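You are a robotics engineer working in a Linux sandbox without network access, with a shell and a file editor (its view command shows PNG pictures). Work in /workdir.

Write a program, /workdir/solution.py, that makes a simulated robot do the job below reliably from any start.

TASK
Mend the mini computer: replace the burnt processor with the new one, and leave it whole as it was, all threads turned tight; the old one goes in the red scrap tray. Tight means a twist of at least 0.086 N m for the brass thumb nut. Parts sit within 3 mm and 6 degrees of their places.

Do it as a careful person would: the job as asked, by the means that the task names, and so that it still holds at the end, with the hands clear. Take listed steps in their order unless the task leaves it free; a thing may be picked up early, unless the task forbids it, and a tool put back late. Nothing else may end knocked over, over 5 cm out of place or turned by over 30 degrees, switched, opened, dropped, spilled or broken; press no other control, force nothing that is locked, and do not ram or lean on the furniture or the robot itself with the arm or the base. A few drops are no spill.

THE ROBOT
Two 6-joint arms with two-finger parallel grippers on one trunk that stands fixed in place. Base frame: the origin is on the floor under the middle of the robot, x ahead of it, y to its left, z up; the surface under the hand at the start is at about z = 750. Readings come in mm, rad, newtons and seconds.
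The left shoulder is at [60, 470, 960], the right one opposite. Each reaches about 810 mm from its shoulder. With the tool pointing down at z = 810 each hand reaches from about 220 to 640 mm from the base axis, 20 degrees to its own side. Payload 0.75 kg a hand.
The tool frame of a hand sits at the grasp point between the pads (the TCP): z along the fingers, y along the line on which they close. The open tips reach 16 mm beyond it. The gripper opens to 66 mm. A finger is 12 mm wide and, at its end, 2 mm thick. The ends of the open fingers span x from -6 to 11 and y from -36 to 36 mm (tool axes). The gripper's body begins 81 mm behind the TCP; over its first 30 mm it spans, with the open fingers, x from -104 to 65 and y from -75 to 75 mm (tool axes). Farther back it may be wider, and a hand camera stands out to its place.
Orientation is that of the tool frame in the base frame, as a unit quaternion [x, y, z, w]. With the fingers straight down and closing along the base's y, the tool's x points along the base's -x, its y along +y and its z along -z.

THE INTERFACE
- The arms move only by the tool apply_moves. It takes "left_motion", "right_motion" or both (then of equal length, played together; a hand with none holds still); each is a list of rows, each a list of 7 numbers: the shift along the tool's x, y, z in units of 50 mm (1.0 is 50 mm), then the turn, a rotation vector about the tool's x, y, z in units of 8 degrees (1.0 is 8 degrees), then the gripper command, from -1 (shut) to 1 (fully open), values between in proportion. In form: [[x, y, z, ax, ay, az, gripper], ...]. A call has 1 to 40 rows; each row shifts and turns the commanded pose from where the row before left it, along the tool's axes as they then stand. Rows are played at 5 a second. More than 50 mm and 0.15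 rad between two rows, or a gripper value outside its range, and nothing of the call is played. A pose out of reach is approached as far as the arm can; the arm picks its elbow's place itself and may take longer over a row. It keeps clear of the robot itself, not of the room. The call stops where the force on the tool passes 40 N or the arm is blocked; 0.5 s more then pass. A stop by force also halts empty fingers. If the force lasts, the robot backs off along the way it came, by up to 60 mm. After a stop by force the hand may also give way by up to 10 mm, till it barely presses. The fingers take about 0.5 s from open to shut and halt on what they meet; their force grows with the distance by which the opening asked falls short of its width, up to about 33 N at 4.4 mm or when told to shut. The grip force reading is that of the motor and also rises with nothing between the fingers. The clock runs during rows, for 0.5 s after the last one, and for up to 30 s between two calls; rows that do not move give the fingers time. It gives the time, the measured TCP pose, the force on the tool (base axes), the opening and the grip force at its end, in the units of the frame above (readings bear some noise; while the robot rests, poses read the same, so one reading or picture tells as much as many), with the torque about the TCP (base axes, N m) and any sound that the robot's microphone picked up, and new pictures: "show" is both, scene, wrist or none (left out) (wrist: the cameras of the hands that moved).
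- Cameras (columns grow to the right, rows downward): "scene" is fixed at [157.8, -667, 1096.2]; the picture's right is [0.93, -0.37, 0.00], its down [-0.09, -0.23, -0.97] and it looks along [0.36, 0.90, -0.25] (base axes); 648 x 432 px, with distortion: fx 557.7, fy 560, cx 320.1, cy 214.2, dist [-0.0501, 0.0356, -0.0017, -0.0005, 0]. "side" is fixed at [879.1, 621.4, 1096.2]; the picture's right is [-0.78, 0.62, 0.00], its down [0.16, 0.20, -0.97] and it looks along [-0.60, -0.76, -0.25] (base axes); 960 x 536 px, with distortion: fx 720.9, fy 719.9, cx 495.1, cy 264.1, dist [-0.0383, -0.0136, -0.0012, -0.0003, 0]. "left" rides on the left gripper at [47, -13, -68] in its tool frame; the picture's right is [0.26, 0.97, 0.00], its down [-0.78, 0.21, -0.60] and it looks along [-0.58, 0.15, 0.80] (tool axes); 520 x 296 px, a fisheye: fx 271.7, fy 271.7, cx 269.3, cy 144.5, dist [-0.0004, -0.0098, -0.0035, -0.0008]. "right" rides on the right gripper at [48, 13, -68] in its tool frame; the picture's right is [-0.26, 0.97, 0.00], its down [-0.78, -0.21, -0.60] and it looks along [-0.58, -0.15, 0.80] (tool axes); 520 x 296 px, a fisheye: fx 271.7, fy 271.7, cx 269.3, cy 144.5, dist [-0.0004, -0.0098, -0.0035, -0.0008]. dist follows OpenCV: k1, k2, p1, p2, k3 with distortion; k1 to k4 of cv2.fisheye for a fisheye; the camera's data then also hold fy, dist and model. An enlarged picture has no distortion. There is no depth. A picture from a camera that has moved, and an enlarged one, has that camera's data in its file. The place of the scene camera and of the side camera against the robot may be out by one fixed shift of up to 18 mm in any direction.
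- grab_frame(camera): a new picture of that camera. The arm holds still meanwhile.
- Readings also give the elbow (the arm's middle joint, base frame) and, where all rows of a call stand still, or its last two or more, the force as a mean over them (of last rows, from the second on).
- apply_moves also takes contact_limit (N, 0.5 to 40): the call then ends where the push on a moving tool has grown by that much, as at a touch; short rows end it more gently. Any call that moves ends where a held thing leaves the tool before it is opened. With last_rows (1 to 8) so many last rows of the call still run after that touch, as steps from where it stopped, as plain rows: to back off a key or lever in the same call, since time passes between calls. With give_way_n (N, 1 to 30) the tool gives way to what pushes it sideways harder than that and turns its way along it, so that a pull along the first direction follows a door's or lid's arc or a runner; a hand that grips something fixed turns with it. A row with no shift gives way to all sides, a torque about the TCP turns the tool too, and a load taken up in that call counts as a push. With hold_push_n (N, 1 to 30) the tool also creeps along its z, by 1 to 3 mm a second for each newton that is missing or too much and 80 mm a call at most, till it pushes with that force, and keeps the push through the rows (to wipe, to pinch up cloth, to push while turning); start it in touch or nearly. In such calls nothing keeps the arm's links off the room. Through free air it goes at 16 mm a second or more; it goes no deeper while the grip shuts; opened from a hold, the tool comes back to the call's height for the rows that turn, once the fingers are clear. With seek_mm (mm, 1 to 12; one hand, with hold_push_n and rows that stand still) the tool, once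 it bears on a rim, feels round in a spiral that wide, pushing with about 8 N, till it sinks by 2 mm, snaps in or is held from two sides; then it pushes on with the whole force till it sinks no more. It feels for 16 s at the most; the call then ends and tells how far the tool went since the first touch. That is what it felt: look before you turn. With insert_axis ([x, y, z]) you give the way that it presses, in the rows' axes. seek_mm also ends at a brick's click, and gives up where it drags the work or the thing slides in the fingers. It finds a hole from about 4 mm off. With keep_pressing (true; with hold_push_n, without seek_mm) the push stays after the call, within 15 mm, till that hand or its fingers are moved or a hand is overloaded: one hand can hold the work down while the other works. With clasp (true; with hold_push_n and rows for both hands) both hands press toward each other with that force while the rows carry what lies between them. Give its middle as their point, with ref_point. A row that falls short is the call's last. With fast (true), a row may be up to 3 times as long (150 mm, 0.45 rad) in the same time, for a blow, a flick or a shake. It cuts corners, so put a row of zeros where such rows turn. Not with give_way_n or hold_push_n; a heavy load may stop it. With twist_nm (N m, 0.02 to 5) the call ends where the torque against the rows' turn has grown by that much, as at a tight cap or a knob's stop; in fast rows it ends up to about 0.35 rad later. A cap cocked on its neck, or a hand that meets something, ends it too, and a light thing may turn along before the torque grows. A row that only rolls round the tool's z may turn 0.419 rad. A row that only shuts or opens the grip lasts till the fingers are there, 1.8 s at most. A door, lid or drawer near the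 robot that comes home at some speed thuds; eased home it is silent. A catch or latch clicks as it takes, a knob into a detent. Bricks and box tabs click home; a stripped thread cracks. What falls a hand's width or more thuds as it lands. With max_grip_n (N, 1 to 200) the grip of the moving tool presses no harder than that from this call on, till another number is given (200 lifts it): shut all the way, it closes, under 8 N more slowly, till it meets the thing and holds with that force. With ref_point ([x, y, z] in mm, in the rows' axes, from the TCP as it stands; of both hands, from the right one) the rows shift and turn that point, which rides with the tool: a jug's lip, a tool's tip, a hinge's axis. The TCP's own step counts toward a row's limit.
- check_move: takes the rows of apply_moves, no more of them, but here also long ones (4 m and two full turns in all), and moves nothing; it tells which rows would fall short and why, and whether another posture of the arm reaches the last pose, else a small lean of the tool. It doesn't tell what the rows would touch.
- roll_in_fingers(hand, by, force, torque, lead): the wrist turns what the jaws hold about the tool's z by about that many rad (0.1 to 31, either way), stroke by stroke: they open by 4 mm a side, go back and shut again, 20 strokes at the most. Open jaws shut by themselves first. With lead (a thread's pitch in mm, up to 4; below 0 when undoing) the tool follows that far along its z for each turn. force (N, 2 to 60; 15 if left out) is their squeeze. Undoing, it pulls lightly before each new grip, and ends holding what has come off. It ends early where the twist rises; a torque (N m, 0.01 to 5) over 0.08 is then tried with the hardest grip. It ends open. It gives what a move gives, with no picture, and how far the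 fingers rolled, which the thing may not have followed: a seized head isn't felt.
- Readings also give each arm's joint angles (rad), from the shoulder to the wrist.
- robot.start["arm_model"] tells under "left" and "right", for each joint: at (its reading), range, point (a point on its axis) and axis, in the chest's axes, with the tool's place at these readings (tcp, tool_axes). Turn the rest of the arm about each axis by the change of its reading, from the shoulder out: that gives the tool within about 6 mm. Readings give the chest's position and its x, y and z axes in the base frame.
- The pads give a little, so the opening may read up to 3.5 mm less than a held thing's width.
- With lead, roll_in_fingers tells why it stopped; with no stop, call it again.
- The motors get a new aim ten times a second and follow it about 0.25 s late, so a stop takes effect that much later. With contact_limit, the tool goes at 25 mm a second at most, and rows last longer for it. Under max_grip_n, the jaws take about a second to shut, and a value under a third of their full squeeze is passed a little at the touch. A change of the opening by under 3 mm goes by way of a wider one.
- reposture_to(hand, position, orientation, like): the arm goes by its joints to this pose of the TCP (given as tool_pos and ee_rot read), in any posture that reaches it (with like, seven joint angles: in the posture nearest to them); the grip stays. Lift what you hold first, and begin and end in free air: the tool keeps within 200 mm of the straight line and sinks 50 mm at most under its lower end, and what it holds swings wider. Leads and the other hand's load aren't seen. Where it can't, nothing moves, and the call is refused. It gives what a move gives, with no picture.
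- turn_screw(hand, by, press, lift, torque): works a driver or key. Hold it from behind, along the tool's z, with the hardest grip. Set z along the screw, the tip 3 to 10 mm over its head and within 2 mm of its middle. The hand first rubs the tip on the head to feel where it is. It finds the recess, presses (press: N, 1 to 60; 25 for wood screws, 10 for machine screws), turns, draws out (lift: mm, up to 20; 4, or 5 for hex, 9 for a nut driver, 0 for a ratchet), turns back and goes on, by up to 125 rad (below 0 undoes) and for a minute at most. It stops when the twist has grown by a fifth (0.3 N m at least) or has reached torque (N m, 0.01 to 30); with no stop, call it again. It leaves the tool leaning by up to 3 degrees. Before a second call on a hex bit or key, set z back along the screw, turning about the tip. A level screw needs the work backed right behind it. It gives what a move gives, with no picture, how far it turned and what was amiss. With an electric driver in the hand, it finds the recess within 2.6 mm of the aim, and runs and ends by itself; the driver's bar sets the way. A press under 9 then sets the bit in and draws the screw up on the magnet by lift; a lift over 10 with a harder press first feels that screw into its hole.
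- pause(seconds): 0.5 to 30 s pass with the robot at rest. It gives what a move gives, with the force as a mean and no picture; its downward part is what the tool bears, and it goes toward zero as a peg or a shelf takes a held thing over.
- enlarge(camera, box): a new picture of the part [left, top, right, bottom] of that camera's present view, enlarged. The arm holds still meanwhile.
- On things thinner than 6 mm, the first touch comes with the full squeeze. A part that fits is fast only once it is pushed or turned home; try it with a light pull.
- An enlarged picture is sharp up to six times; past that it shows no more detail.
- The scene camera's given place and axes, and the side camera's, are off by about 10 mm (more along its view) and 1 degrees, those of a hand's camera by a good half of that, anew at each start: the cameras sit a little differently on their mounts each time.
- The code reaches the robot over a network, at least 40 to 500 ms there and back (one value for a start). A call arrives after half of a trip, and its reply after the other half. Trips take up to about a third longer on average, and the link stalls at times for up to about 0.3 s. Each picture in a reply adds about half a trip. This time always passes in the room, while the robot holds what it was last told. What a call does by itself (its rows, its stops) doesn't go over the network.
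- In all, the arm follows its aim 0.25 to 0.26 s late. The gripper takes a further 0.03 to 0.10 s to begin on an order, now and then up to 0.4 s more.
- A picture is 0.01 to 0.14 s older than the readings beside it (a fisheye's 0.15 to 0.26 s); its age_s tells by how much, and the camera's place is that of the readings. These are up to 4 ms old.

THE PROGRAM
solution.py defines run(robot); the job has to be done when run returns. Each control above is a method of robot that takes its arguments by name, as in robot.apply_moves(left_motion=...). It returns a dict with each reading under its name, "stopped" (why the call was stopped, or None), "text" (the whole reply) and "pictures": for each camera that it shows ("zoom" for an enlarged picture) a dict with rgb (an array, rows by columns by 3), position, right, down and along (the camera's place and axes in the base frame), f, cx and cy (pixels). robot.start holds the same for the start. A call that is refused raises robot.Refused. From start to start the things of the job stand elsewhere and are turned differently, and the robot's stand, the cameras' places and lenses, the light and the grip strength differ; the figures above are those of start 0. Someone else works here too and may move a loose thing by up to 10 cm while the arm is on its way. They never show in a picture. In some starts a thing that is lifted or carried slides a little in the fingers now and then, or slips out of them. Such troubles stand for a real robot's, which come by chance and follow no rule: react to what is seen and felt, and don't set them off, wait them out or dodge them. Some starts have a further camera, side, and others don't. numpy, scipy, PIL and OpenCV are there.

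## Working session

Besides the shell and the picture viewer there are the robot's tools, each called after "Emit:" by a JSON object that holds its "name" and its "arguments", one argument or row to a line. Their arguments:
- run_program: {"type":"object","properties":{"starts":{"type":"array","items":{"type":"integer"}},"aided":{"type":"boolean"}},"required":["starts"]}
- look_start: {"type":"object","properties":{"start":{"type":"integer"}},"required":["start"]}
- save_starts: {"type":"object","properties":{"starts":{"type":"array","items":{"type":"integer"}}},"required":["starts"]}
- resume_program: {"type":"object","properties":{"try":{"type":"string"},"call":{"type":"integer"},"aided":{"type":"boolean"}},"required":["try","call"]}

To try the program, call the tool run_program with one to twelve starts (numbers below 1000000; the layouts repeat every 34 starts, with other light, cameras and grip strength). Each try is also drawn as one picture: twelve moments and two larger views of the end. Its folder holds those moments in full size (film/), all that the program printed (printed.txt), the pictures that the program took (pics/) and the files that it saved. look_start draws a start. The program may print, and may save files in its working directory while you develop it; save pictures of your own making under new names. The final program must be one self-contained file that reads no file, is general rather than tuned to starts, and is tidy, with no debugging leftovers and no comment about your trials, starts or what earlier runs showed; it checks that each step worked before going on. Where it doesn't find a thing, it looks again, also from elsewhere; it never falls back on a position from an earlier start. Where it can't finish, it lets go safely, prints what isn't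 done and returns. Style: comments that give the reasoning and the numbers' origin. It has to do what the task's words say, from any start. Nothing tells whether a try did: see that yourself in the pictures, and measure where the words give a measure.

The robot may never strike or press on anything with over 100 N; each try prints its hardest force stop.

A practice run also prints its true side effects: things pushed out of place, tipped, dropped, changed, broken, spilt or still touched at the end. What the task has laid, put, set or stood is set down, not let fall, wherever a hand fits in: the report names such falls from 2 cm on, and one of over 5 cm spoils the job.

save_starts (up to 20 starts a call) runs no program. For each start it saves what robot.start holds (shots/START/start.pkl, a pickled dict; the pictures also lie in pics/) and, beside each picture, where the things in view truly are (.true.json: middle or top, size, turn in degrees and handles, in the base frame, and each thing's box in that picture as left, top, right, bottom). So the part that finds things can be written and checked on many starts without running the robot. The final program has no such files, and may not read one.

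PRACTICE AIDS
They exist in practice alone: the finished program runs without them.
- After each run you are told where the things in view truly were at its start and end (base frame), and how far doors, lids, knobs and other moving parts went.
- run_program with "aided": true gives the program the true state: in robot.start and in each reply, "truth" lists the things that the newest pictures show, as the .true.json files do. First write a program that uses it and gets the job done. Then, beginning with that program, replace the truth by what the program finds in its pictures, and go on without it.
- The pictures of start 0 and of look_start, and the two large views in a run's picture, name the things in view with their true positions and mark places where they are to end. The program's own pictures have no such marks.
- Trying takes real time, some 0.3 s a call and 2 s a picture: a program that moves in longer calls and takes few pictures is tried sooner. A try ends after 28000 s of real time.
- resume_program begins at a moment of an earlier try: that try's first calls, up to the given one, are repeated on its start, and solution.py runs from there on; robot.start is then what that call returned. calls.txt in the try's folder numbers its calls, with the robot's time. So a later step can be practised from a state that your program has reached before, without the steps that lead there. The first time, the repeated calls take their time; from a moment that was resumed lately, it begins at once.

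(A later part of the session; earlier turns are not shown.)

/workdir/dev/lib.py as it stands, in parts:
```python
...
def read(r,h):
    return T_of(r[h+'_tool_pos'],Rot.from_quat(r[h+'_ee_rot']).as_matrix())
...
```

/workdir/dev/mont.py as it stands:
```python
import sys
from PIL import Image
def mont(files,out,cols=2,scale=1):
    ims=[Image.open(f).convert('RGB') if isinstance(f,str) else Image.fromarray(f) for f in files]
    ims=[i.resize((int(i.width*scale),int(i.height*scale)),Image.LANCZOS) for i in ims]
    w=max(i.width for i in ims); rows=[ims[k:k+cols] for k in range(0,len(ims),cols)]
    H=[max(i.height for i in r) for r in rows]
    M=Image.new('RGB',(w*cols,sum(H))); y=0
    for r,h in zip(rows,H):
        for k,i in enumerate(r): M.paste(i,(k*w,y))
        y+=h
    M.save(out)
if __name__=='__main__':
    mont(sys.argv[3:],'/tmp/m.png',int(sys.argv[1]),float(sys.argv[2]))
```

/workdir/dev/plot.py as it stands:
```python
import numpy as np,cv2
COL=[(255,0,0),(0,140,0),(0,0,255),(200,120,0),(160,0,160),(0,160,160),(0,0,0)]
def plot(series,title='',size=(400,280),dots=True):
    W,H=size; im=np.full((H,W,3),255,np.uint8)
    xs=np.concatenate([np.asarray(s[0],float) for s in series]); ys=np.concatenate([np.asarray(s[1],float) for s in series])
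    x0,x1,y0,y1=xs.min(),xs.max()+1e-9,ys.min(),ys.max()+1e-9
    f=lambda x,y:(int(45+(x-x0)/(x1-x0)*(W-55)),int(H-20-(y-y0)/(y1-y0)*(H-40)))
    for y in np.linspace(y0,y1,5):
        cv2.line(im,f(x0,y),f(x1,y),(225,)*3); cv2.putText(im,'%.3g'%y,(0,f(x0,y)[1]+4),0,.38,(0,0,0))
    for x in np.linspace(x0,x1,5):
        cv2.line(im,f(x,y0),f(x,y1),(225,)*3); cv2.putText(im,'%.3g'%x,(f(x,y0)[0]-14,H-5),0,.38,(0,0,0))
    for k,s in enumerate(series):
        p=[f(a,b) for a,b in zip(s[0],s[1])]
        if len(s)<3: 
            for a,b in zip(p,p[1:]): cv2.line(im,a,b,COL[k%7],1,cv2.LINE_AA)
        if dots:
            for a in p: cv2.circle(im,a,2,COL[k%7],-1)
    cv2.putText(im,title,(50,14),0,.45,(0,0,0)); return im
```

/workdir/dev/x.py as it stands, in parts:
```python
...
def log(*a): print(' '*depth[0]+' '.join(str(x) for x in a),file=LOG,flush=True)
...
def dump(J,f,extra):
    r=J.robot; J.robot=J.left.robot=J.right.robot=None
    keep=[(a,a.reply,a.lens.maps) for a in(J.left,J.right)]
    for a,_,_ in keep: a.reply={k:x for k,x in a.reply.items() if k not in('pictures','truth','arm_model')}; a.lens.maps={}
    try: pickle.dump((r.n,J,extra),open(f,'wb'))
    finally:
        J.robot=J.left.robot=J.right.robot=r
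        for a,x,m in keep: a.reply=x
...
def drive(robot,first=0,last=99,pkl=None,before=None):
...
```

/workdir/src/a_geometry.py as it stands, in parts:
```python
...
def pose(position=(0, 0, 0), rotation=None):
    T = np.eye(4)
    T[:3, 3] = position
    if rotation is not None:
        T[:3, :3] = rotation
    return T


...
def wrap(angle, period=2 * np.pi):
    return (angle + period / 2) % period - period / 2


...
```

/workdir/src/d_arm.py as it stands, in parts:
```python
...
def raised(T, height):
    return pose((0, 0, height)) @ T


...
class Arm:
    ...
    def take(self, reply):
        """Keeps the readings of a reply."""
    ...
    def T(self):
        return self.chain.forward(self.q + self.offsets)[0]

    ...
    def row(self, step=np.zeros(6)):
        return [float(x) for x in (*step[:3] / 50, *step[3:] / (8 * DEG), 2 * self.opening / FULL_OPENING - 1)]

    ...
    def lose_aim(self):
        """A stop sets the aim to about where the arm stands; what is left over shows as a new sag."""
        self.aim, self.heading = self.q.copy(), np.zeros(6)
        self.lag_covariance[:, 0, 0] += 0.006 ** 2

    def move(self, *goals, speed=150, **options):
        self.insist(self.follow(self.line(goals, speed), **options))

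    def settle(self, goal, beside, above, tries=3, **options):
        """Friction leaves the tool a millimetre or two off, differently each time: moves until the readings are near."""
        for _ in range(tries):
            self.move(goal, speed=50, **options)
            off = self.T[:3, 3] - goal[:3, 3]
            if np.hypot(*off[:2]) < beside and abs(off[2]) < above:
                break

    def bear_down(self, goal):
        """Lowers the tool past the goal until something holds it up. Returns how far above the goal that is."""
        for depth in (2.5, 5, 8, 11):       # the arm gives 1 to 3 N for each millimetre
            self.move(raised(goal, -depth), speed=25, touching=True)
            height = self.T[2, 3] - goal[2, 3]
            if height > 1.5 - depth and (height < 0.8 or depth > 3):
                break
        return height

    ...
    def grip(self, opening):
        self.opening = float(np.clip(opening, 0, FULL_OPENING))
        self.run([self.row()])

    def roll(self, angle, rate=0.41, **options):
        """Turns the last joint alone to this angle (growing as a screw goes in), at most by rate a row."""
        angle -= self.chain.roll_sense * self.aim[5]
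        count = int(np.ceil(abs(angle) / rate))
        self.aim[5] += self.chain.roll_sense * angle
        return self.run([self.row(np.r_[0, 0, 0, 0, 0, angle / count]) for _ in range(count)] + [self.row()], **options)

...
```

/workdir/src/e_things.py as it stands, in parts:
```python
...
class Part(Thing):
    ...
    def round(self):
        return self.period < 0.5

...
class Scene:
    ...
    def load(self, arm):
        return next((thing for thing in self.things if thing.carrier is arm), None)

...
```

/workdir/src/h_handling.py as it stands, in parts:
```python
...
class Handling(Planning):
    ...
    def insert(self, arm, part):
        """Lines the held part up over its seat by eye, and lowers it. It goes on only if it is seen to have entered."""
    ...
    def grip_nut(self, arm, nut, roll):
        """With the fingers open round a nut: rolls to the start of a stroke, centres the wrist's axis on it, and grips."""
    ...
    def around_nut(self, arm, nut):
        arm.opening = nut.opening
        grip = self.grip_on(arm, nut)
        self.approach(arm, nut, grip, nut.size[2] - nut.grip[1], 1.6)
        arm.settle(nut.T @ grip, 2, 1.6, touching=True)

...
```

Emit:
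{"name": "run_program", "arguments": {
  "starts": [15,19,17],
  "aided": true
}}

```text
start 15: the program ran to its end; ended at 386 s after 216 calls; force stops 0; side effects: none; picture: runs/026_start15/film.png
truly, at the start (base frame, mm): opened mini computer middle [475.0, -61.0, 787.0], turned -96.0 degrees; new processor middle [414.0, 175.0, 764.0], turned -121.0 degrees; finned heat sink middle [475.0, -61.0, 786.0], turned -96.0 degrees; blue clamp bar middle [475.0, -61.0, 800.0], turned -96.0 degrees; fan bracket middle [475.0, -61.0, 814.0], turned -96.0 degrees; red scrap tray top [515.0, -260.0, 754.0], turned -90.0 degrees; chip rest middle [414.0, 175.0, 756.0], turned -121.0 degrees; red scrap tray middle [515.0, -260.0, 761.0], turned -90.0 degrees; microfibre cloth middle [713.0, 38.0, 753.0]
truly, at the end (base frame, mm): opened mini computer middle [475.0, -61.0, 787.0], turned -96.0 degrees; new processor middle [414.0, 175.0, 764.0], turned -121.0 degrees; finned heat sink middle [475.0, -61.0, 786.0], turned -96.0 degrees; blue clamp bar middle [475.0, -61.0, 800.0], turned -96.0 degrees; fan bracket middle [475.0, -61.0, 814.0], turned -96.0 degrees; red scrap tray top [515.0, -260.0, 754.0], turned -90.0 degrees; laptop bottom cover middle [710.0, 343.0, 752.0], turned -95.0 degrees; chip rest middle [414.0, 175.0, 756.0], turned -121.0 degrees; microfibre cloth middle [713.0, 38.0, 753.0]; mains adapter middle [888.0, 270.0, 765.0], turned -93.0 degrees; steel screw dish middle [850.0, 100.0, 765.0], turned -90.0 degrees; bit holder cover middle [859.0, 423.0, 794.0], turned -90.0 degrees; red scrap tray middle [515.0, -260.0, 761.0], turned -90.0 degrees; screwdriver bit holder middle [880.0, 487.0, 777.0], turned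 -90.0 degrees

start 19: the program ran to its end; ended at 387 s after 216 calls; force stops 0; side effects: none; picture: runs/026_start19/film.png
truly, at the start (base frame, mm): opened mini computer middle [505.0, -80.0, 787.0], turned -58.0 degrees; new processor middle [492.0, 168.0, 764.0], turned -55.0 degrees; finned heat sink middle [505.0, -80.0, 786.0], turned -58.0 degrees; blue clamp bar middle [505.0, -80.0, 800.0], turned -58.0 degrees; brass thumb nut middle [480.0, -41.0, 809.0], turned -58.0 degrees; brass thumb nut middle [530.0, -119.0, 809.0], turned -58.0 degrees; fan bracket middle [505.0, -80.0, 814.0], turned -58.0 degrees; red scrap tray top [515.0, -260.0, 754.0], turned -90.0 degrees; chip rest middle [492.0, 168.0, 756.0], turned -55.0 degrees; red scrap tray middle [515.0, -260.0, 761.0], turned -90.0 degrees; kitchen scale tare button middle [684.0, -290.0, 769.0], slid to -0.0 (shut 0.0, open 2.0); microfibre cloth middle [713.0, 38.0, 753.0]
truly, at the end (base frame, mm): opened mini computer middle [505.0, -80.0, 787.0], turned -58.0 degrees; new processor middle [492.0, 168.0, 764.0], turned -55.0 degrees; finned heat sink middle [505.0, -80.0, 786.0], turned -58.0 degrees; blue clamp bar middle [505.0, -80.0, 800.0], turned -58.0 degrees; brass thumb nut middle [480.0, -41.0, 809.0], turned -58.0 degrees; brass thumb nut middle [530.0, -119.0, 809.0], turned -58.0 degrees; fan bracket middle [505.0, -80.0, 814.0], turned -58.0 degrees; red scrap tray top [515.0, -260.0, 754.0], turned -90.0 degrees; chip rest middle [492.0, 168.0, 756.0], turned -55.0 degrees; laptop bottom cover middle [710.0, 343.0, 752.0], turned -95.0 degrees; microfibre cloth middle [713.0, 38.0, 753.0]; red scrap tray middle [515.0, -260.0, 761.0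], turned -90.0 degrees; mains adapter middle [888.0, 270.0, 765.0], turned -93.0 degrees; steel screw dish middle [850.0, 100.0, 765.0], turned -90.0 degrees; bit holder cover middle [859.0, 423.0, 794.0], turned -90.0 degrees; screwdriver bit holder middle [880.0, 487.0, 777.0], turned -90.0 degrees
truly, parts that move: kitchen scale tare button slides from 0 (shut) to 2 (open) mm: -0 at the start, -0 to -0 on the way, -0 at the end

start 17: the program ran to its end; ended at 407 s after 216 calls; force stops 0; side effects: none; picture: runs/026_start17/film.png
truly, at the start (base frame, mm): opened mini computer middle [468.0, -84.0, 787.0], turned -108.0 degrees; new processor middle [384.0, 156.0, 764.0], turned -120.0 degrees; finned heat sink middle [468.0, -84.0, 786.0], turned -108.0 degrees; blue clamp bar middle [468.0, -84.0, 800.0], turned -108.0 degrees; fan bracket middle [468.0, -84.0, 814.0], turned -108.0 degrees; red scrap tray top [465.0, -260.0, 754.0], turned -90.0 degrees; red scrap tray middle [465.0, -260.0, 761.0], turned -90.0 degrees; chip rest middle [384.0, 156.0, 756.0], turned -120.0 degrees; kitchen scale tare button middle [634.0, -290.0, 769.0], slid to -0.0 (shut 0.0, open 2.0); kitchen scale middle [720.0, -235.0, 759.0], turned -90.0 degrees
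truly, at the end (base frame, mm): opened mini computer middle [468.0, -84.0, 787.0], turned -108.0 degrees; new processor middle [384.0, 156.0, 764.0], turned -120.0 degrees; finned heat sink middle [468.0, -84.0, 786.0], turned -108.0 degrees; blue clamp bar middle [468.0, -84.0, 800.0], turned -108.0 degrees; fan bracket middle [468.0, -84.0, 814.0], turned -108.0 degrees; red scrap tray top [465.0, -260.0, 754.0], turned -90.0 degrees; laptop bottom cover middle [660.0, 343.0, 752.0], turned -95.0 degrees; chip rest middle [384.0, 156.0, 756.0], turned -120.0 degrees; microfibre cloth middle [663.0, 38.0, 753.0]; red scrap tray middle [465.0, -260.0, 761.0], turned -90.0 degrees; mains adapter middle [838.0, 270.0, 765.0], turned -93.0 degrees; steel screw dish middle [800.0, 100.0, 765.0], turned -90.0 degrees; bit holder cover middle [809.0, 423.0, 794.0], turned -90.0 degrees; kitchen scale tare button middle [634.0, -290.0, 769.0], slid to -0.0 (shut 0.0, open 2.0); screwdriver bit holder middle [830.0, 487.0, 777.0], turned -90.0 degrees; kitchen scale middle [720.0, -235.0, 759.0], turned -90.0 degrees
truly, parts that move: kitchen scale tare button slides from 0 (shut) to 2 (open) mm: -0 at the start, -0 to -0 on the way, -0 at the end
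```

```bash
cd /workdir; cat > /tmp/t.py <<'E'
import sys; sys.path.insert(0,'/workdir/dev')
from v import *
D=sum([pickle.load(open(f'runs/026_start{s}/D.pkl','rb')) for s in (15,17,19)],[])
for far in (0,1):
  for kind in ('far','down','same','up'):
    out=''
    for p in range(4):
        E=[d for d in D if d['policy']==p and d['kind']==kind and (d['r']>500)==far]
        e=np.array([d['T'][:3,3]-d['goal'][:3,3] for d in E]); l=np.hypot(e[:,0],e[:,1])
        out+=' | lat %.1f p<.9 %.2f z %4.1f~%.1f'%(np.sqrt((l**2).mean()),(l<.9).mean(),e[:,2].mean(),e[:,2].std())
    print(far,kind.ljust(5),out)
for far in (0,1):
  E=[d for d in D if (d['r']>500)==far]
  print('lag mean',(np.mean([d['lag'] for d in E],0)*1e3).T)
  for p in range(4):
    F=[d for d in E if d['policy']==p and d['kind']!='far']
    over=np.array([(d['q']-d['target'])*d['h'] for d in F])*1e3; rev=np.array([d['h']!=d['h0'] for d in F])
    print(p,'overshoot rev',np.array([over[rev[:,j],j].mean() if rev[:,j].any() else 0 for j in range(6)]),'same',np.array([over[~rev[:,j],j].mean() for j in range(6)]),'sd',over.std(0))
E
python /tmp/t.py
```

```text
0 far    | lat 2.1 p<.9 0.22 z  0.6~3.4 | lat 2.0 p<.9 0.44 z  1.8~1.2 | lat 2.1 p<.9 0.22 z  2.3~1.2 | lat 2.0 p<.9 0.00 z  2.3~1.5
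0 down   | lat 1.3 p<.9 0.33 z -0.3~1.3 | lat 1.6 p<.9 0.39 z -1.0~1.7 | lat 1.7 p<.9 0.44 z -1.0~1.7 | lat 1.4 p<.9 0.39 z -0.1~2.1
0 same   | lat 1.3 p<.9 0.31 z -0.3~1.2 | lat 1.8 p<.9 0.42 z  0.2~1.3 | lat 1.3 p<.9 0.38 z -0.3~1.0 | lat 1.5 p<.9 0.40 z -0.1~1.4
0 up     | lat 1.6 p<.9 0.44 z -0.7~0.9 | lat 1.3 p<.9 0.33 z  0.2~0.8 | lat 1.5 p<.9 0.33 z -1.2~1.8 | lat 2.1 p<.9 0.44 z -0.1~1.3
1 far    | lat 1.5 p<.9 0.11 z  0.1~1.4 | lat 2.1 p<.9 0.22 z -1.0~1.7 | lat 2.3 p<.9 0.22 z  0.2~1.4 | lat 2.3 p<.9 0.11 z -0.7~1.2
1 down   | lat 1.7 p<.9 0.22 z -0.1~1.6 | lat 2.5 p<.9 0.28 z -0.1~3.0 | lat 2.1 p<.9 0.28 z  1.0~1.8 | lat 2.4 p<.9 0.17 z -0.9~3.5
1 same   | lat 1.8 p<.9 0.36 z -0.9~2.8 | lat 1.4 p<.9 0.33 z -0.4~1.9 | lat 1.4 p<.9 0.33 z -0.7~1.5 | lat 1.3 p<.9 0.51 z -0.2~1.3
1 up     | lat 1.5 p<.9 0.22 z -0.2~2.4 | lat 1.2 p<.9 0.44 z -0.3~2.2 | lat 1.2 p<.9 0.33 z -3.6~1.8 | lat 1.4 p<.9 0.33 z  0.1~2.1
lag mean [[  1.33  -9.16  -2.77 -15.41  -0.14   6.61]
 [  1.74  14.15   5.72   2.62   2.04   4.54]]
0 overshoot rev [-0.89  0.37 -2.48 -0.66 -0.93  0.57] same [ 0.    0.53 -0.28 -0.02  1.   -0.06] sd [1.49 3.37 3.95 3.33 3.82 5.06]
1 overshoot rev [0.44 0.67 2.16 0.12 1.8  1.36] same [ 0.15  2.01  0.74 -0.14  1.98  2.01] sd [1.75 3.57 5.1  2.54 3.46 4.83]
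2 overshoot rev [ 0.59  3.09 -3.82  3.66 -4.72 -4.09] same [-0.09  0.53 -0.62  1.19 -1.78 -0.85] sd [1.89 3.1  4.63 2.46 3.65 3.97]
3 overshoot rev [-0.54 -0.53  1.16 -0.01  0.01  2.  ] same [ 0.29  1.75  0.79 -0.36  1.43 -0.41] sd [1.58 3.6  3.99 2.45 3.31 4.81]
lag mean [[  0.71 -13.31   0.88 -14.39  -1.08   5.79]
 [  1.71  14.55   6.04   2.54   2.38   3.87]]
0 overshoot rev [-1.51 -1.68  0.12  0.03  0.42  2.28] same [ 0.13  0.65 -0.58  0.12 -0.98 -0.15] sd [1.36 4.89 8.37 3.11 5.28 5.12]
1 overshoot rev [-0.51 -2.31  1.02  0.26  0.65  0.08] same [ 0.16  0.84  2.99  0.66  1.1  -0.51] sd [1.29 4.37 9.29 2.55 5.71 3.48]
2 overshoot rev [ 0.    0.    0.   -3.7   0.    7.68] same [-0.06  1.95  1.48 -1.42  2.45  1.39] sd [1.41 5.07 8.69 2.83 4.58 3.31]
3 overshoot rev [-1.32 -1.65  2.5  -0.    2.    0.87] same [ 0.24  0.22  0.83 -0.46  0.51  0.09] sd [1.27 4.06 7.72 2.67 4.85 4.28]
```

```bash
cd /workdir; python - <<'E'
p='src/d_arm.py'; s=open(p).read()
a=s.index('    def settle('); b=s.index('    def bear_down(')
s=s[:a]+'''    def settle(self, goal, beside, above, tries=7, touching=False):
        """Friction leaves the tool a millimetre or two off, differently each time: moves until the readings are near."""
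        more = np.zeros(3)
        for _ in range(tries):
            self.move(pose(more) @ goal, speed=50, touching=touching)
            off = self.T[:3, 3] - goal[:3, 3]
            if np.hypot(*off[:2]) < beside and abs(off[2]) < above:
                return True
            if touching:        # the lags aren't learnt then, so a lasting error is made up for here
                more = np.clip(more - 0.3 * off, -3, 3)
        return False

'''+s[b:]
open(p,'w').write(s)
E
cat > solution.py <<'E'
import sys; sys.path.insert(0,'/workdir/dev')
from x import *
def run(robot):
    SAVE['pickles']=False
    J=drive(robot,0,3); R=J.robot; a=J.left; D=[]
    def yaw(nut):
        R.grab_frame(camera='left')
        c=[t for t in R.truth if t['name']=='opened mini computer'][0]
        n=[t for t in R.truth if 'nut' in t['name']]
        n=min(n,key=lambda t:np.hypot(*(np.array(t['centre'][:2])-nut.T[:2,3]))) if n else None
        return (n and n['yaw']),c['yaw']
    def rec(tag,nut,look=True,mean=True):
        r0=a.reply
        if mean: a.run([a.row()]*3)
        y=yaw(nut) if look else (None,None)
        snd=[l for r in (r0,a.reply) for l in r['text'].split('\n') if 'heard' in l]
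        D.append(dict(tag=tag,q=a.rolled,aim=a.chain.roll_sense*a.aim[5],m0=r0['left_torque'][2],m=a.reply['left_torque'][2],nut=y[0],comp=y[1],snd=snd,t=R.t))
        log('REC',D[-1]); pickle.dump(D,open('D.pkl','wb'))
    n0,n1=J.nuts
    J.around_nut(a,n0); J.grip_nut(a,n0,0.5); rec('grip',n0)
    for k in range(16): a.roll(0.5-0.05*(k+1),0.05); rec('loosen',n0,k%2==1)
    for k in range(44): a.roll(-0.3+0.05*(k+1),0.05); rec('tighten',n0,k%2==1)
    a.grip(28); a.move(raised(a.T,22))
    J.around_nut(a,n1); J.grip_nut(a,n1,0.5); rec('grip1',n1)
    for nm,rate in ((.06,.41),(.06,.41),(.06,.1),(.09,.1),(.09,.04),(.11,.1),(.11,.04),(.13,.04),(.11,.41),(.13,.1)):
        a.roll(-1.5 if rate>.05 else -0.3); rec('loose',n1,False,False)
        a.roll(2.0 if rate>.05 else 1.25,rate,twist_nm=nm); rec('stop %.2f %.2f'%(nm,rate),n1)
E
sed -i 's/def roll(self, angle, rate=0.41, \*\*options):/def roll(self, angle, rate=0.41, **options):/' src/d_arm.py; grep -n "def roll" -A8 src/d_arm.py
```

```text
240:    def roll(self, angle, rate=0.41, **options):
241-        """Turns the last joint alone to this angle (growing as a screw goes in), at most by rate a row."""
242-        angle -= self.chain.roll_sense * self.aim[5]
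243-        count = int(np.ceil(abs(angle) / rate))
244-        self.aim[5] += self.chain.roll_sense * angle
245-        return self.run([self.row(np.r_[0, 0, 0, 0, 0, angle / count]) for _ in range(count)] + [self.row()], **options)
246-
247-    @property
248:    def rolled(self):
249-        return self.chain.roll_sense * self.q[5]
```

Emit:
{"name": "run_program", "arguments": {
  "starts": [3,4,31],
  "aided": true
}}

```text
start 3: the program ran to its end; ended at 408 s after 270 calls; force stops 0; side effects: mc nut1 is still touched; picture: runs/027_start3/film.png
truly, at the start (base frame, mm): opened mini computer middle [452.0, 75.0, 787.0], turned -149.0 degrees; new processor middle [406.0, 260.0, 764.0], turned -79.0 degrees; finned heat sink middle [452.0, 75.0, 786.0], turned -149.0 degrees; blue clamp bar middle [452.0, 75.0, 800.0], turned -149.0 degrees; brass thumb nut middle [492.0, 99.0, 809.0], turned -149.0 degrees; brass thumb nut middle [413.0, 51.0, 809.0], turned -149.0 degrees; fan bracket middle [452.0, 75.0, 814.0], turned -149.0 degrees; red scrap tray top [465.0, -160.0, 754.0], turned -90.0 degrees; red scrap tray middle [465.0, -160.0, 761.0], turned -90.0 degrees; kitchen scale tare button middle [634.0, -190.0, 769.0], slid to -0.0 (shut 0.0, open 2.0); chip rest middle [406.0, 260.0, 756.0], turned -79.0 degrees; tools drawer middle [494.0, 10.0, 587.0], slid to 0.0 (shut 0.0, open 380.0); kitchen scale middle [720.0, -135.0, 759.0], turned -90.0 degrees
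truly, at the end (base frame, mm): opened mini computer middle [447.0, 78.0, 787.0], turned -151.0 degrees; new processor middle [406.0, 260.0, 764.0], turned -79.0 degrees; finned heat sink middle [447.0, 78.0, 786.0], turned -152.0 degrees; blue clamp bar middle [447.0, 78.0, 800.0], turned -152.0 degrees; brass thumb nut middle [488.0, 100.0, 809.0], turned 144.0 degrees; brass thumb nut middle [407.0, 56.0, 809.0], turned 152.0 degrees; fan bracket middle [382.0, 360.0, 757.0], turned -178.0 degrees; red scrap tray top [465.0, -160.0, 754.0], turned -90.0 degrees; chip rest middle [406.0, 260.0, 756.0], turned -79.0 degrees; red scrap tray middle [465.0, -160.0, 761.0], turned -90.0 degrees; tools drawer middle [494.0, 10.0, 587.0], slid to 0.0 (shut 0.0, open 380.0); microfibre cloth middle [663.0, 138.0, 753.0]; kitchen scale tare button middle [634.0, -190.0, 769.0], slid to -0.0 (shut 0.0, open 2.0); cables drawer middle [494.0, 10.0, 497.0], slid to 0.0 (shut 0.0, open 380.0); kitchen scale middle [720.0, -135.0, 759.0], turned -90.0 degrees; steel screw dish middle [800.0, 200.0, 765.0], turned -90.0 degrees
truly, parts that move: kitchen scale tare button slides from 0 (shut) to 2 (open) mm: -0 at the start, -0 to -0 on the way, -0 at the end; tools drawer slides from 0 (shut) to 380 (open) mm: 0 at the start, 0 to 0 on the way, 0 at the end; cables drawer slides from 0 (shut) to 380 (open) mm: 0 at the start, 0 to 0 on the way, 0 at the end
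done
sim 74.6 pics 21 real 116

start 4: the program ran to its end; ended at 380 s after 260 calls; force stops 0; side effects: mc nut1 is still touched; picture: runs/027_start4/film.png
truly, at the start (base frame, mm): opened mini computer middle [425.0, 152.0, 787.0], turned -79.0 degrees; new processor middle [322.0, 311.0, 764.0], turned -119.0 degrees; finned heat sink middle [425.0, 152.0, 786.0], turned -79.0 degrees; blue clamp bar middle [425.0, 152.0, 800.0], turned -79.0 degrees; fan bracket middle [425.0, 152.0, 814.0], turned -79.0 degrees; red scrap tray top [415.0, -60.0, 754.0], turned -90.0 degrees; red scrap tray middle [415.0, -60.0, 761.0], turned -90.0 degrees; chip rest middle [322.0, 311.0, 756.0], turned -119.0 degrees; kitchen scale tare button middle [584.0, -90.0, 769.0], slid to -0.0 (shut 0.0, open 2.0); microfibre cloth middle [613.0, 238.0, 753.0]; kitchen scale middle [670.0, -35.0, 759.0], turned -90.0 degrees; laptop bottom cover middle [610.0, 543.0, 752.0], turned -95.0 degrees
truly, at the end (base frame, mm): opened mini computer middle [418.0, 154.0, 787.0], turned -84.0 degrees; new processor middle [322.0, 311.0, 764.0], turned -119.0 degrees; finned heat sink middle [418.0, 153.0, 786.0], turned -84.0 degrees; blue clamp bar middle [417.0, 153.0, 800.0], turned -84.0 degrees; brass thumb nut middle [413.0, 199.0, 809.0], turned -149.0 degrees; brass thumb nut middle [423.0, 108.0, 809.0], turned -136.0 degrees; fan bracket middle [422.0, 364.0, 757.0], turned -36.0 degrees; red scrap tray top [415.0, -60.0, 754.0], turned -90.0 degrees; red scrap tray middle [415.0, -60.0, 761.0], turned -90.0 degrees; tools drawer middle [444.0, 110.0, 587.0], slid to 0.0 (shut 0.0, open 380.0); chip rest middle [322.0, 311.0, 756.0],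 turned -119.0 degrees; microfibre cloth middle [613.0, 238.0, 753.0]; kitchen scale tare button middle [584.0, -90.0, 769.0], slid to -0.0 (shut 0.0, open 2.0); kitchen scale middle [670.0, -35.0, 759.0], turned -90.0 degrees; cables drawer middle [444.0, 110.0, 497.0], slid to 0.0 (shut 0.0, open 380.0); drives drawer middle [436.0, 110.0, 389.0], slid to 0.0 (shut 0.0, open 380.0)
truly, parts that move: kitchen scale tare button slides from 0 (shut) to 2 (open) mm: -0 at the start, -0 to -0 on the way, -0 at the end; fume fan switch slides from 0 (shut) to 12 (open) mm: 0 at the start, 0 to 0 on the way, 0 at the end; fume fan rotor turns from 0 (shut) to 360 (open) degrees: -0 at the start, -0 to -0 on the way, -0 at the end; tools drawer slides from 0 (shut) to 380 (open) mm: 0 at the start, 0 to 0 on the way, 0 at the end; cables drawer slides from 0 (shut) to 380 (open) mm: 0 at the start, 0 to 0 on the way, 0 at the end; drives drawer slides from 0 (shut) to 380 (open) mm: 0 at the start, 0 to 0 on the way, 0 at the end
done
sim 68.9 pics 21 real 106

start 31: the program ran to its end; ended at 357 s after 261 calls; force stops 0; side effects: mc nut1 is still touched; picture: runs/027_start31/film.png
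truly, at the start (base frame, mm): opened mini computer middle [410.0, 211.0, 787.0], turned -91.0 degrees; new processor middle [569.0, 204.0, 764.0], turned -106.0 degrees; finned heat sink middle [410.0, 211.0, 786.0], turned -91.0 degrees; blue clamp bar middle [410.0, 211.0, 800.0], turned -91.0 degrees; fan bracket middle [410.0, 211.0, 814.0], turned -91.0 degrees; red scrap tray top [433.0, 13.0, 754.0], turned 40.0 degrees; red scrap tray middle [433.0, 13.0, 761.0], turned 40.0 degrees; chip rest middle [569.0, 204.0, 756.0], turned -106.0 degrees
truly, at the end (base frame, mm): opened mini computer middle [410.0, 212.0, 787.0], turned -92.0 degrees; new processor middle [569.0, 204.0, 764.0], turned -106.0 degrees; finned heat sink middle [409.0, 212.0, 786.0], turned -92.0 degrees; blue clamp bar middle [409.0, 212.0, 800.0], turned -92.0 degrees; brass thumb nut middle [411.0, 258.0, 809.0], turned -173.0 degrees; brass thumb nut middle [408.0, 166.0, 809.0], turned -161.0 degrees; fan bracket middle [432.0, 414.0, 757.0], turned -8.0 degrees; red scrap tray top [433.0, 13.0, 754.0], turned 40.0 degrees; red scrap tray middle [433.0, 13.0, 761.0], turned 40.0 degrees; chip rest middle [569.0, 204.0, 756.0], turned -106.0 degrees; microfibre cloth middle [713.0, 188.0, 753.0]; kitchen scale tare button middle [684.0, -140.0, 769.0], slid to -0.0 (shut 0.0, open 2.0); kitchen scale middle [770.0, -85.0, 759.0], turned -90.0 degrees; laptop bottom cover middle [710.0, 493.0, 752.0], turned -95.0 degrees
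truly, parts that move: tools drawer slides from 0 (shut) to 380 (open) mm: 0 at the start, 0 to 0 on the way, 0 at the end; cables drawer slides from 0 (shut) to 380 (open) mm: 0 at the start, 0 to 0 on the way, 0 at the end; kitchen scale tare button slides from 0 (shut) to 2 (open) mm: -0 at the start, -0 to -0 on the way, -0 at the end
done
sim 69.1 pics 22 real 111
```

```bash
cd /workdir; cat > /tmp/t.py <<'E'
import sys; sys.path.insert(0,'/workdir/dev')
from v import *
from plot import plot
ims=[]
for s in (3,4,31):
    D=pickle.load(open(f'runs/027_start{s}/D.pkl','rb'))
    L=[d for d in D if d['tag']=='loosen']; T=[d for d in D if d['tag']=='tighten']
    rel=lambda d:-wrap((d['nut']-d['comp'])*DEG)
    ims.append(plot([([d['q'] for d in E],[d['m'] for d in E]) for E in(L,T)]+[([d['q'] for d in E],[d['m0'] for d in E],0) for E in(L,T)],'torque vs q %d'%s,(430,300)))
    ims.append(plot([([d['q'] for d in E],[(d['aim']-d['q'])*10.4 for d in E]) for E in(L,T)],'10.4*(aim-q)',(430,300)))
    ims.append(plot([([d['q'] for d in E if d['nut'] is not None],[rel(d)-d['q']+.5 for d in E if d['nut'] is not None]) for E in(L,T)],'nut angle - (q-.5)',(430,300)))
    print(s,[(d['tag'],round(d['q'],2),d['snd']) for d in D if d['snd']],'grip',[(rel(d),d['q']) for d in D if d['tag'].startswith('grip')])
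    for d in D:
        if d['tag'].startswith('stop'): print('  ',d['tag'],'q %.2f'%d['q'],'m0',d['m0'],'m',d['m'],'nut %.2f'%rel(d),'comp',d['comp'],d['t'])
mont(ims,'/tmp/m.png',3,1)
E
python /tmp/t.py; grep -c "stopped in row" runs/027*/log.txt
```

```text
3 [] grip [(-0.0, np.float64(0.49)), (-0.017453292519943098, np.float64(0.49))]
   stop 0.06 0.41 q 1.15 m0 -0.09 m 0.02 nut 0.59 comp -149.0 275.7
   stop 0.06 0.41 q 0.47 m0 -0.03 m -0.05 nut -0.10 comp -149.0 282.3
   stop 0.06 0.10 q 1.08 m0 -0.07 m -0.03 nut 0.51 comp -149.0 296.3
   stop 0.09 0.10 q 1.41 m0 -0.06 m -0.04 nut 0.82 comp -150.0 311.8
   stop 0.09 0.04 q 1.23 m0 0.08 m 0.05 nut 0.63 comp -150.0 330.7
   stop 0.11 0.10 q 1.33 m0 -0.05 m 0.0 nut 0.72 comp -151.0 347.2
   stop 0.11 0.04 q 1.23 m0 0.08 m 0.07 nut 0.61 comp -151.0 366.3
   stop 0.13 0.04 q 1.23 m0 0.13 m 0.07 nut 0.61 comp -151.0 384.2
   stop 0.11 0.41 q 1.67 m0 -0.12 m -0.03 nut 1.05 comp -151.0 391.5
   stop 0.13 0.10 q 1.61 m0 -0.14 m -0.07 nut 0.99 comp -151.0 407.5
4 [] grip [(-0.0, np.float64(0.49)), (-0.0, np.float64(0.496))]
   stop 0.06 0.41 q 1.33 m0 -0.07 m -0.03 nut 0.72 comp -79.0 252.0
   stop 0.06 0.41 q 1.31 m0 -0.07 m -0.02 nut 0.66 comp -80.0 258.9
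   stop 0.06 0.10 q 0.81 m0 -0.09 m -0.09 nut 0.17 comp -80.0 271.7
   stop 0.09 0.10 q 1.32 m0 -0.16 m -0.09 nut 0.66 comp -80.0 284.4
   stop 0.09 0.04 q 0.99 m0 -0.08 m -0.03 nut 0.33 comp -81.0 302.6
   stop 0.11 0.10 q 1.76 m0 -0.17 m -0.09 nut 1.08 comp -81.0 318.9
   stop 0.11 0.04 q 1.22 m0 0.14 m 0.11 nut 0.54 comp -82.0 336.5
   stop 0.13 0.04 q 1.23 m0 0.1 m 0.07 nut 0.52 comp -83.0 354.2
   stop 0.11 0.41 q 1.86 m0 -0.15 m -0.03 nut 1.15 comp -83.0 362.0
   stop 0.13 0.10 q 1.62 m0 -0.18 m -0.09 nut 0.91 comp -84.0 379.4
31 [] grip [(-0.0, np.float64(0.497)), (-0.0, np.float64(0.487))]
   stop 0.06 0.41 q 0.33 m0 -0.07 m -0.11 nut -0.16 comp -91.0 240.6
   stop 0.06 0.41 q 1.72 m0 -0.09 m -0.09 nut 1.38 comp -91.0 247.6
   stop 0.06 0.10 q -0.09 m0 -0.15 m -0.11 nut -0.33 comp -91.0 258.2
   stop 0.09 0.10 q 0.76 m0 -0.12 m -0.07 nut 0.51 comp -91.0 270.0
   stop 0.09 0.04 q 0.82 m0 -0.12 m -0.08 nut 0.58 comp -91.0 285.0
   stop 0.11 0.10 q 1.09 m0 -0.14 m -0.1 nut 0.86 comp -91.0 300.0
   stop 0.11 0.04 q 0.92 m0 -0.13 m -0.05 nut 0.66 comp -91.0 315.7
   stop 0.13 0.04 q 1.22 m0 0.16 m 0.11 nut 0.98 comp -91.0 333.4
   stop 0.11 0.41 q 1.83 m0 -0.19 m -0.12 nut 1.59 comp -92.0 340.7
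   stop 0.13 0.10 q 1.48 m0 -0.15 m -0.11 nut 1.20 comp -92.0 356.8
runs/027_start3/log.txt:7
runs/027_start31/log.txt:9
runs/027_start4/log.txt:8
```

View /tmp/m.png

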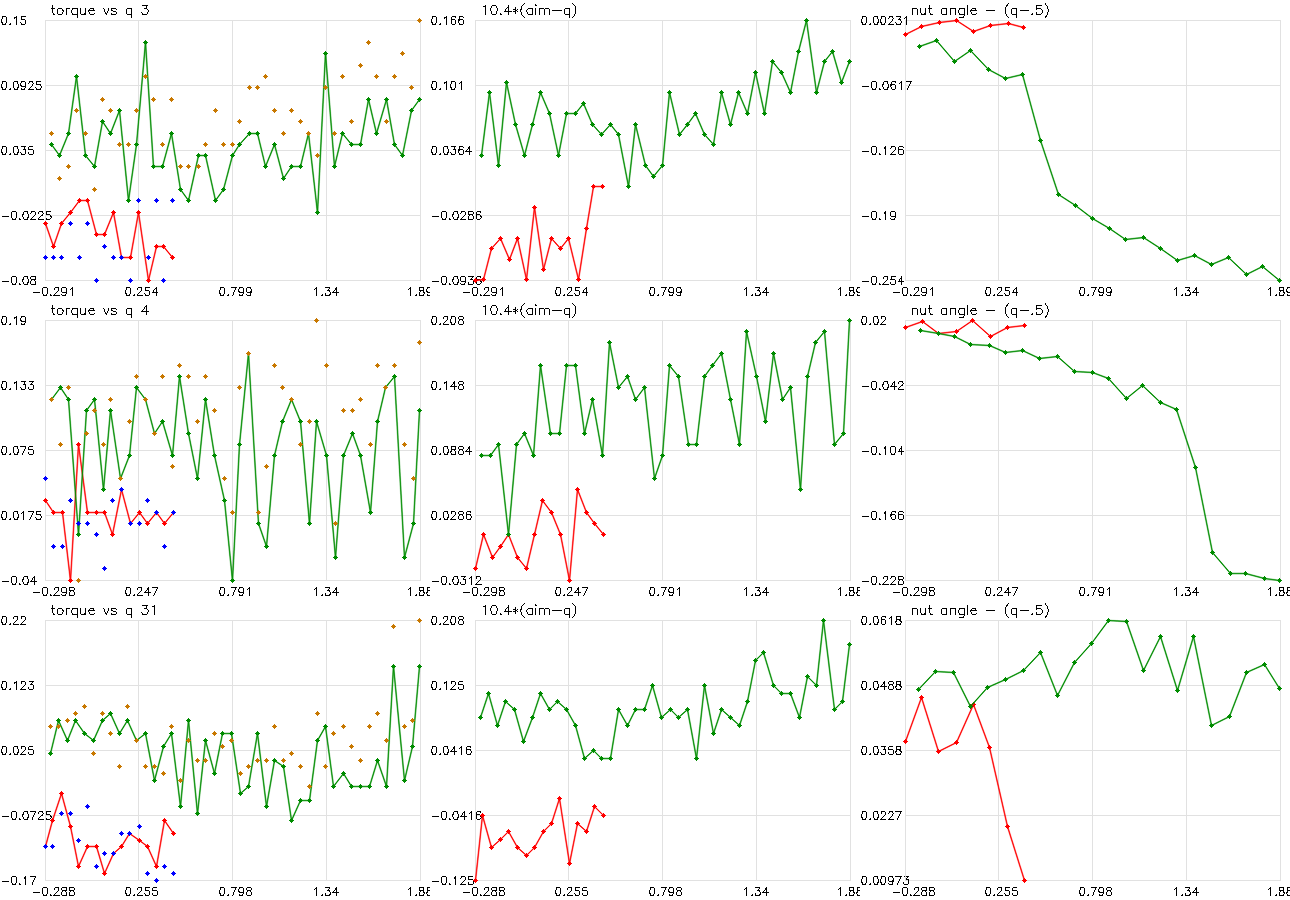

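```bash
cd /workdir; python - <<'E'
s=open('solution.py').read()
a=s.index("    n0,n1=J.nuts")
s=s[:a]+'''    n0,n1=J.nuts
    J.around_nut(a,n0); J.grip_nut(a,n0,-2.7); rec('grip',n0)
    for k in range(56): a.roll(-2.7+0.1*(k+1),0.05); rec('tighten',n0,k%3==2,False)
    for k in range(24): a.roll(2.9-0.1*(k+1),0.05); rec('loosen',n0,k%3==2,False)
    a.grip(28); a.move(raised(a.T,22))
    J.around_nut(a,n1); J.grip_nut(a,n1,0.); rec('grip1',n1)
    for nm in (.09,.12,.15,.2,.3):
        r=a.take(R.roll_in_fingers(hand='left',by=4,force=30,torque=nm,lead=.7)); a.lose_aim(); log(r['text'][:900])
        a.opening=28; rec('stop %.2f'%nm,n1)
        J.grip_nut(a,n1,0.)
'''
open('solution.py','w').write(s)
E
```

```text
(no output)
```

Emit:
{"name": "run_program", "arguments": {
  "starts": [3,4,31],
  "aided": true
}}

```text
start 3: the program ran to its end; ended at 346 s after 236 calls; force stops 0; side effects: mc nut1 is still touched; picture: runs/028_start3/film.png
truly, at the start (base frame, mm): opened mini computer middle [452.0, 75.0, 787.0], turned -149.0 degrees; new processor middle [406.0, 260.0, 764.0], turned -79.0 degrees; finned heat sink middle [452.0, 75.0, 786.0], turned -149.0 degrees; blue clamp bar middle [452.0, 75.0, 800.0], turned -149.0 degrees; brass thumb nut middle [492.0, 99.0, 809.0], turned -149.0 degrees; brass thumb nut middle [413.0, 51.0, 809.0], turned -149.0 degrees; fan bracket middle [452.0, 75.0, 814.0], turned -149.0 degrees; red scrap tray top [465.0, -160.0, 754.0], turned -90.0 degrees; red scrap tray middle [465.0, -160.0, 761.0], turned -90.0 degrees; kitchen scale tare button middle [634.0, -190.0, 769.0], slid to -0.0 (shut 0.0, open 2.0); chip rest middle [406.0, 260.0, 756.0], turned -79.0 degrees; tools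 drawer middle [494.0, 10.0, 587.0], slid to 0.0 (shut 0.0, open 380.0); kitchen scale middle [720.0, -135.0, 759.0], turned -90.0 degrees
truly, at the end (base frame, mm): opened mini computer middle [452.0, 80.0, 787.0], turned -148.0 degrees; new processor middle [406.0, 260.0, 764.0], turned -79.0 degrees; finned heat sink middle [452.0, 80.0, 786.0], turned -148.0 degrees; blue clamp bar middle [452.0, 81.0, 800.0], turned -148.0 degrees; brass thumb nut middle [491.0, 104.0, 809.0], turned 49.0 degrees; brass thumb nut middle [413.0, 55.0, 809.0], turned 135.0 degrees; fan bracket middle [379.0, 360.0, 757.0], turned -178.0 degrees; red scrap tray top [465.0, -160.0, 754.0], turned -90.0 degrees; chip rest middle [406.0, 260.0, 756.0], turned -79.0 degrees; red scrap tray middle [465.0, -160.0, 761.0], turned -90.0 degrees; tools drawer middle [494.0, 10.0, 587.0], slid to 0.0 (shut 0.0, open 380.0); microfibre cloth middle [663.0, 138.0, 753.0]; kitchen scale tare button middle [634.0, -190.0, 769.0], slid to -0.0 (shut 0.0, open 2.0); cables drawer middle [494.0, 10.0, 497.0], slid to 0.0 (shut 0.0, open 380.0); kitchen scale middle [720.0, -135.0, 759.0], turned -90.0 degrees; steel screw dish middle [800.0, 200.0, 765.0], turned -90.0 degrees
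truly, parts that move: kitchen scale tare button slides from 0 (shut) to 2 (open) mm: -0 at the start, -0 to -0 on the way, -0 at the end; tools drawer slides from 0 (shut) to 380 (open) mm: 0 at the start, 0 to 0 on the way, 0 at the end; cables drawer slides from 0 (shut) to 380 (open) mm: 0 at the start, 0 to 0 on the way, 0 at the end
done
sim 73.5 pics 21 real 119

start 4: the program crashed; ended at 315 s after 216 calls; force stops 0; side effects: mc nut1 is still touched; picture: runs/028_start4/film.png
truly, at the start (base frame, mm): opened mini computer middle [425.0, 152.0, 787.0], turned -79.0 degrees; new processor middle [322.0, 311.0, 764.0], turned -119.0 degrees; finned heat sink middle [425.0, 152.0, 786.0], turned -79.0 degrees; blue clamp bar middle [425.0, 152.0, 800.0], turned -79.0 degrees; fan bracket middle [425.0, 152.0, 814.0], turned -79.0 degrees; red scrap tray top [415.0, -60.0, 754.0], turned -90.0 degrees; red scrap tray middle [415.0, -60.0, 761.0], turned -90.0 degrees; chip rest middle [322.0, 311.0, 756.0], turned -119.0 degrees; kitchen scale tare button middle [584.0, -90.0, 769.0], slid to -0.0 (shut 0.0, open 2.0); microfibre cloth middle [613.0, 238.0, 753.0]; kitchen scale middle [670.0, -35.0, 759.0], turned -90.0 degrees; laptop bottom cover middle [610.0, 543.0, 752.0], turned -95.0 degrees
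truly, at the end (base frame, mm): opened mini computer middle [411.0, 137.0, 787.0], turned -69.0 degrees; new processor middle [322.0, 311.0, 764.0], turned -119.0 degrees; finned heat sink middle [411.0, 137.0, 786.0], turned -70.0 degrees; blue clamp bar middle [411.0, 137.0, 800.0], turned -70.0 degrees; brass thumb nut middle [428.0, 94.0, 809.0], turned -159.0 degrees; fan bracket middle [423.0, 363.0, 757.0], turned -37.0 degrees; red scrap tray top [415.0, -60.0, 754.0], turned -90.0 degrees; red scrap tray middle [415.0, -60.0, 761.0], turned -90.0 degrees; microfibre cloth middle [613.0, 238.0, 753.0]; chip rest middle [322.0, 311.0, 756.0], turned -119.0 degrees; tools drawer middle [444.0, 110.0, 587.0], slid to 0.0 (shut 0.0, open 380.0); kitchen scale tare button middle [584.0, -90.0, 769.0], slid to -0.0 (shut 0.0, open 2.0); kitchen scale middle [670.0, -35.0, 759.0], turned -90.0 degrees; cables drawer middle [444.0, 110.0, 497.0], slid to 0.0 (shut 0.0, open 380.0); fume fan switch middle [841.0, 125.0, 765.0], slid to 0.0 (shut 0.0, open 12.0); drives drawer middle [436.0, 110.0, 389.0], slid to 0.0 (shut 0.0, open 380.0)
truly, parts that move: kitchen scale tare button slides from 0 (shut) to 2 (open) mm: -0 at the start, -0 to -0 on the way, -0 at the end; fume fan switch slides from 0 (shut) to 12 (open) mm: 0 at the start, 0 to 0 on the way, 0 at the end; fume fan rotor turns from 0 (shut) to 360 (open) degrees: -0 at the start, -0 to -0 on the way, -0 at the end; tools drawer slides from 0 (shut) to 380 (open) mm: 0 at the start, 0 to 0 on the way, 0 at the end; cables drawer slides from 0 (shut) to 380 (open) mm: 0 at the start, 0 to 0 on the way, 0 at the end; drives drawer slides from 0 (shut) to 380 (open) mm: 0 at the start, 0 to 0 on the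 way, 0 at the end
done
sim 72.1 pics 21 real 122
Traceback (most recent call last):
  File "solution.py", line 28, in run
    J.grip_nut(a,n1,0.)
    ~~~~~~~~~~^^^^^^^^^
  File "/workdir/src/h_handling.py", line 153, in grip_nut
    self.check(arm, nut)
    ~~~~~~~~~~^^^^^^^^^^
  File "/workdir/src/h_handling.py", line 26, in check
    raise Trouble(f"{things[-1].name} isn't seen where it should be")
v.Trouble: a thumb nut isn't seen where it should be

start 31: the program ran to its end; ended at 299 s after 218 calls; force stops 0; side effects: mc nut1 is still touched; picture: runs/028_start31/film.png
truly, at the start (base frame, mm): opened mini computer middle [410.0, 211.0, 787.0], turned -91.0 degrees; new processor middle [569.0, 204.0, 764.0], turned -106.0 degrees; finned heat sink middle [410.0, 211.0, 786.0], turned -91.0 degrees; blue clamp bar middle [410.0, 211.0, 800.0], turned -91.0 degrees; fan bracket middle [410.0, 211.0, 814.0], turned -91.0 degrees; red scrap tray top [433.0, 13.0, 754.0], turned 40.0 degrees; red scrap tray middle [433.0, 13.0, 761.0], turned 40.0 degrees; chip rest middle [569.0, 204.0, 756.0], turned -106.0 degrees
truly, at the end (base frame, mm): opened mini computer middle [396.0, 214.0, 787.0], turned -87.0 degrees; new processor middle [569.0, 204.0, 764.0], turned -106.0 degrees; finned heat sink middle [396.0, 214.0, 786.0], turned -87.0 degrees; blue clamp bar middle [397.0, 214.0, 800.0], turned -87.0 degrees; brass thumb nut middle [394.0, 260.0, 809.0], turned 113.0 degrees; brass thumb nut middle [399.0, 168.0, 809.0], turned -174.0 degrees; fan bracket middle [431.0, 415.0, 757.0], turned -9.0 degrees; red scrap tray top [433.0, 13.0, 754.0], turned 40.0 degrees; red scrap tray middle [433.0, 13.0, 761.0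], turned 40.0 degrees; chip rest middle [569.0, 204.0, 756.0], turned -106.0 degrees; microfibre cloth middle [713.0, 188.0, 753.0]; kitchen scale tare button middle [684.0, -140.0, 769.0], slid to -0.0 (shut 0.0, open 2.0)
truly, parts that move: tools drawer slides from 0 (shut) to 380 (open) mm: 0 at the start, 0 to 0 on the way, 0 at the end; cables drawer slides from 0 (shut) to 380 (open) mm: 0 at the start, 0 to 0 on the way, 0 at the end; kitchen scale tare button slides from 0 (shut) to 2 (open) mm: -0 at the start, -0 to -0 on the way, -0 at the end
done
sim 70.8 pics 22 real 118
```

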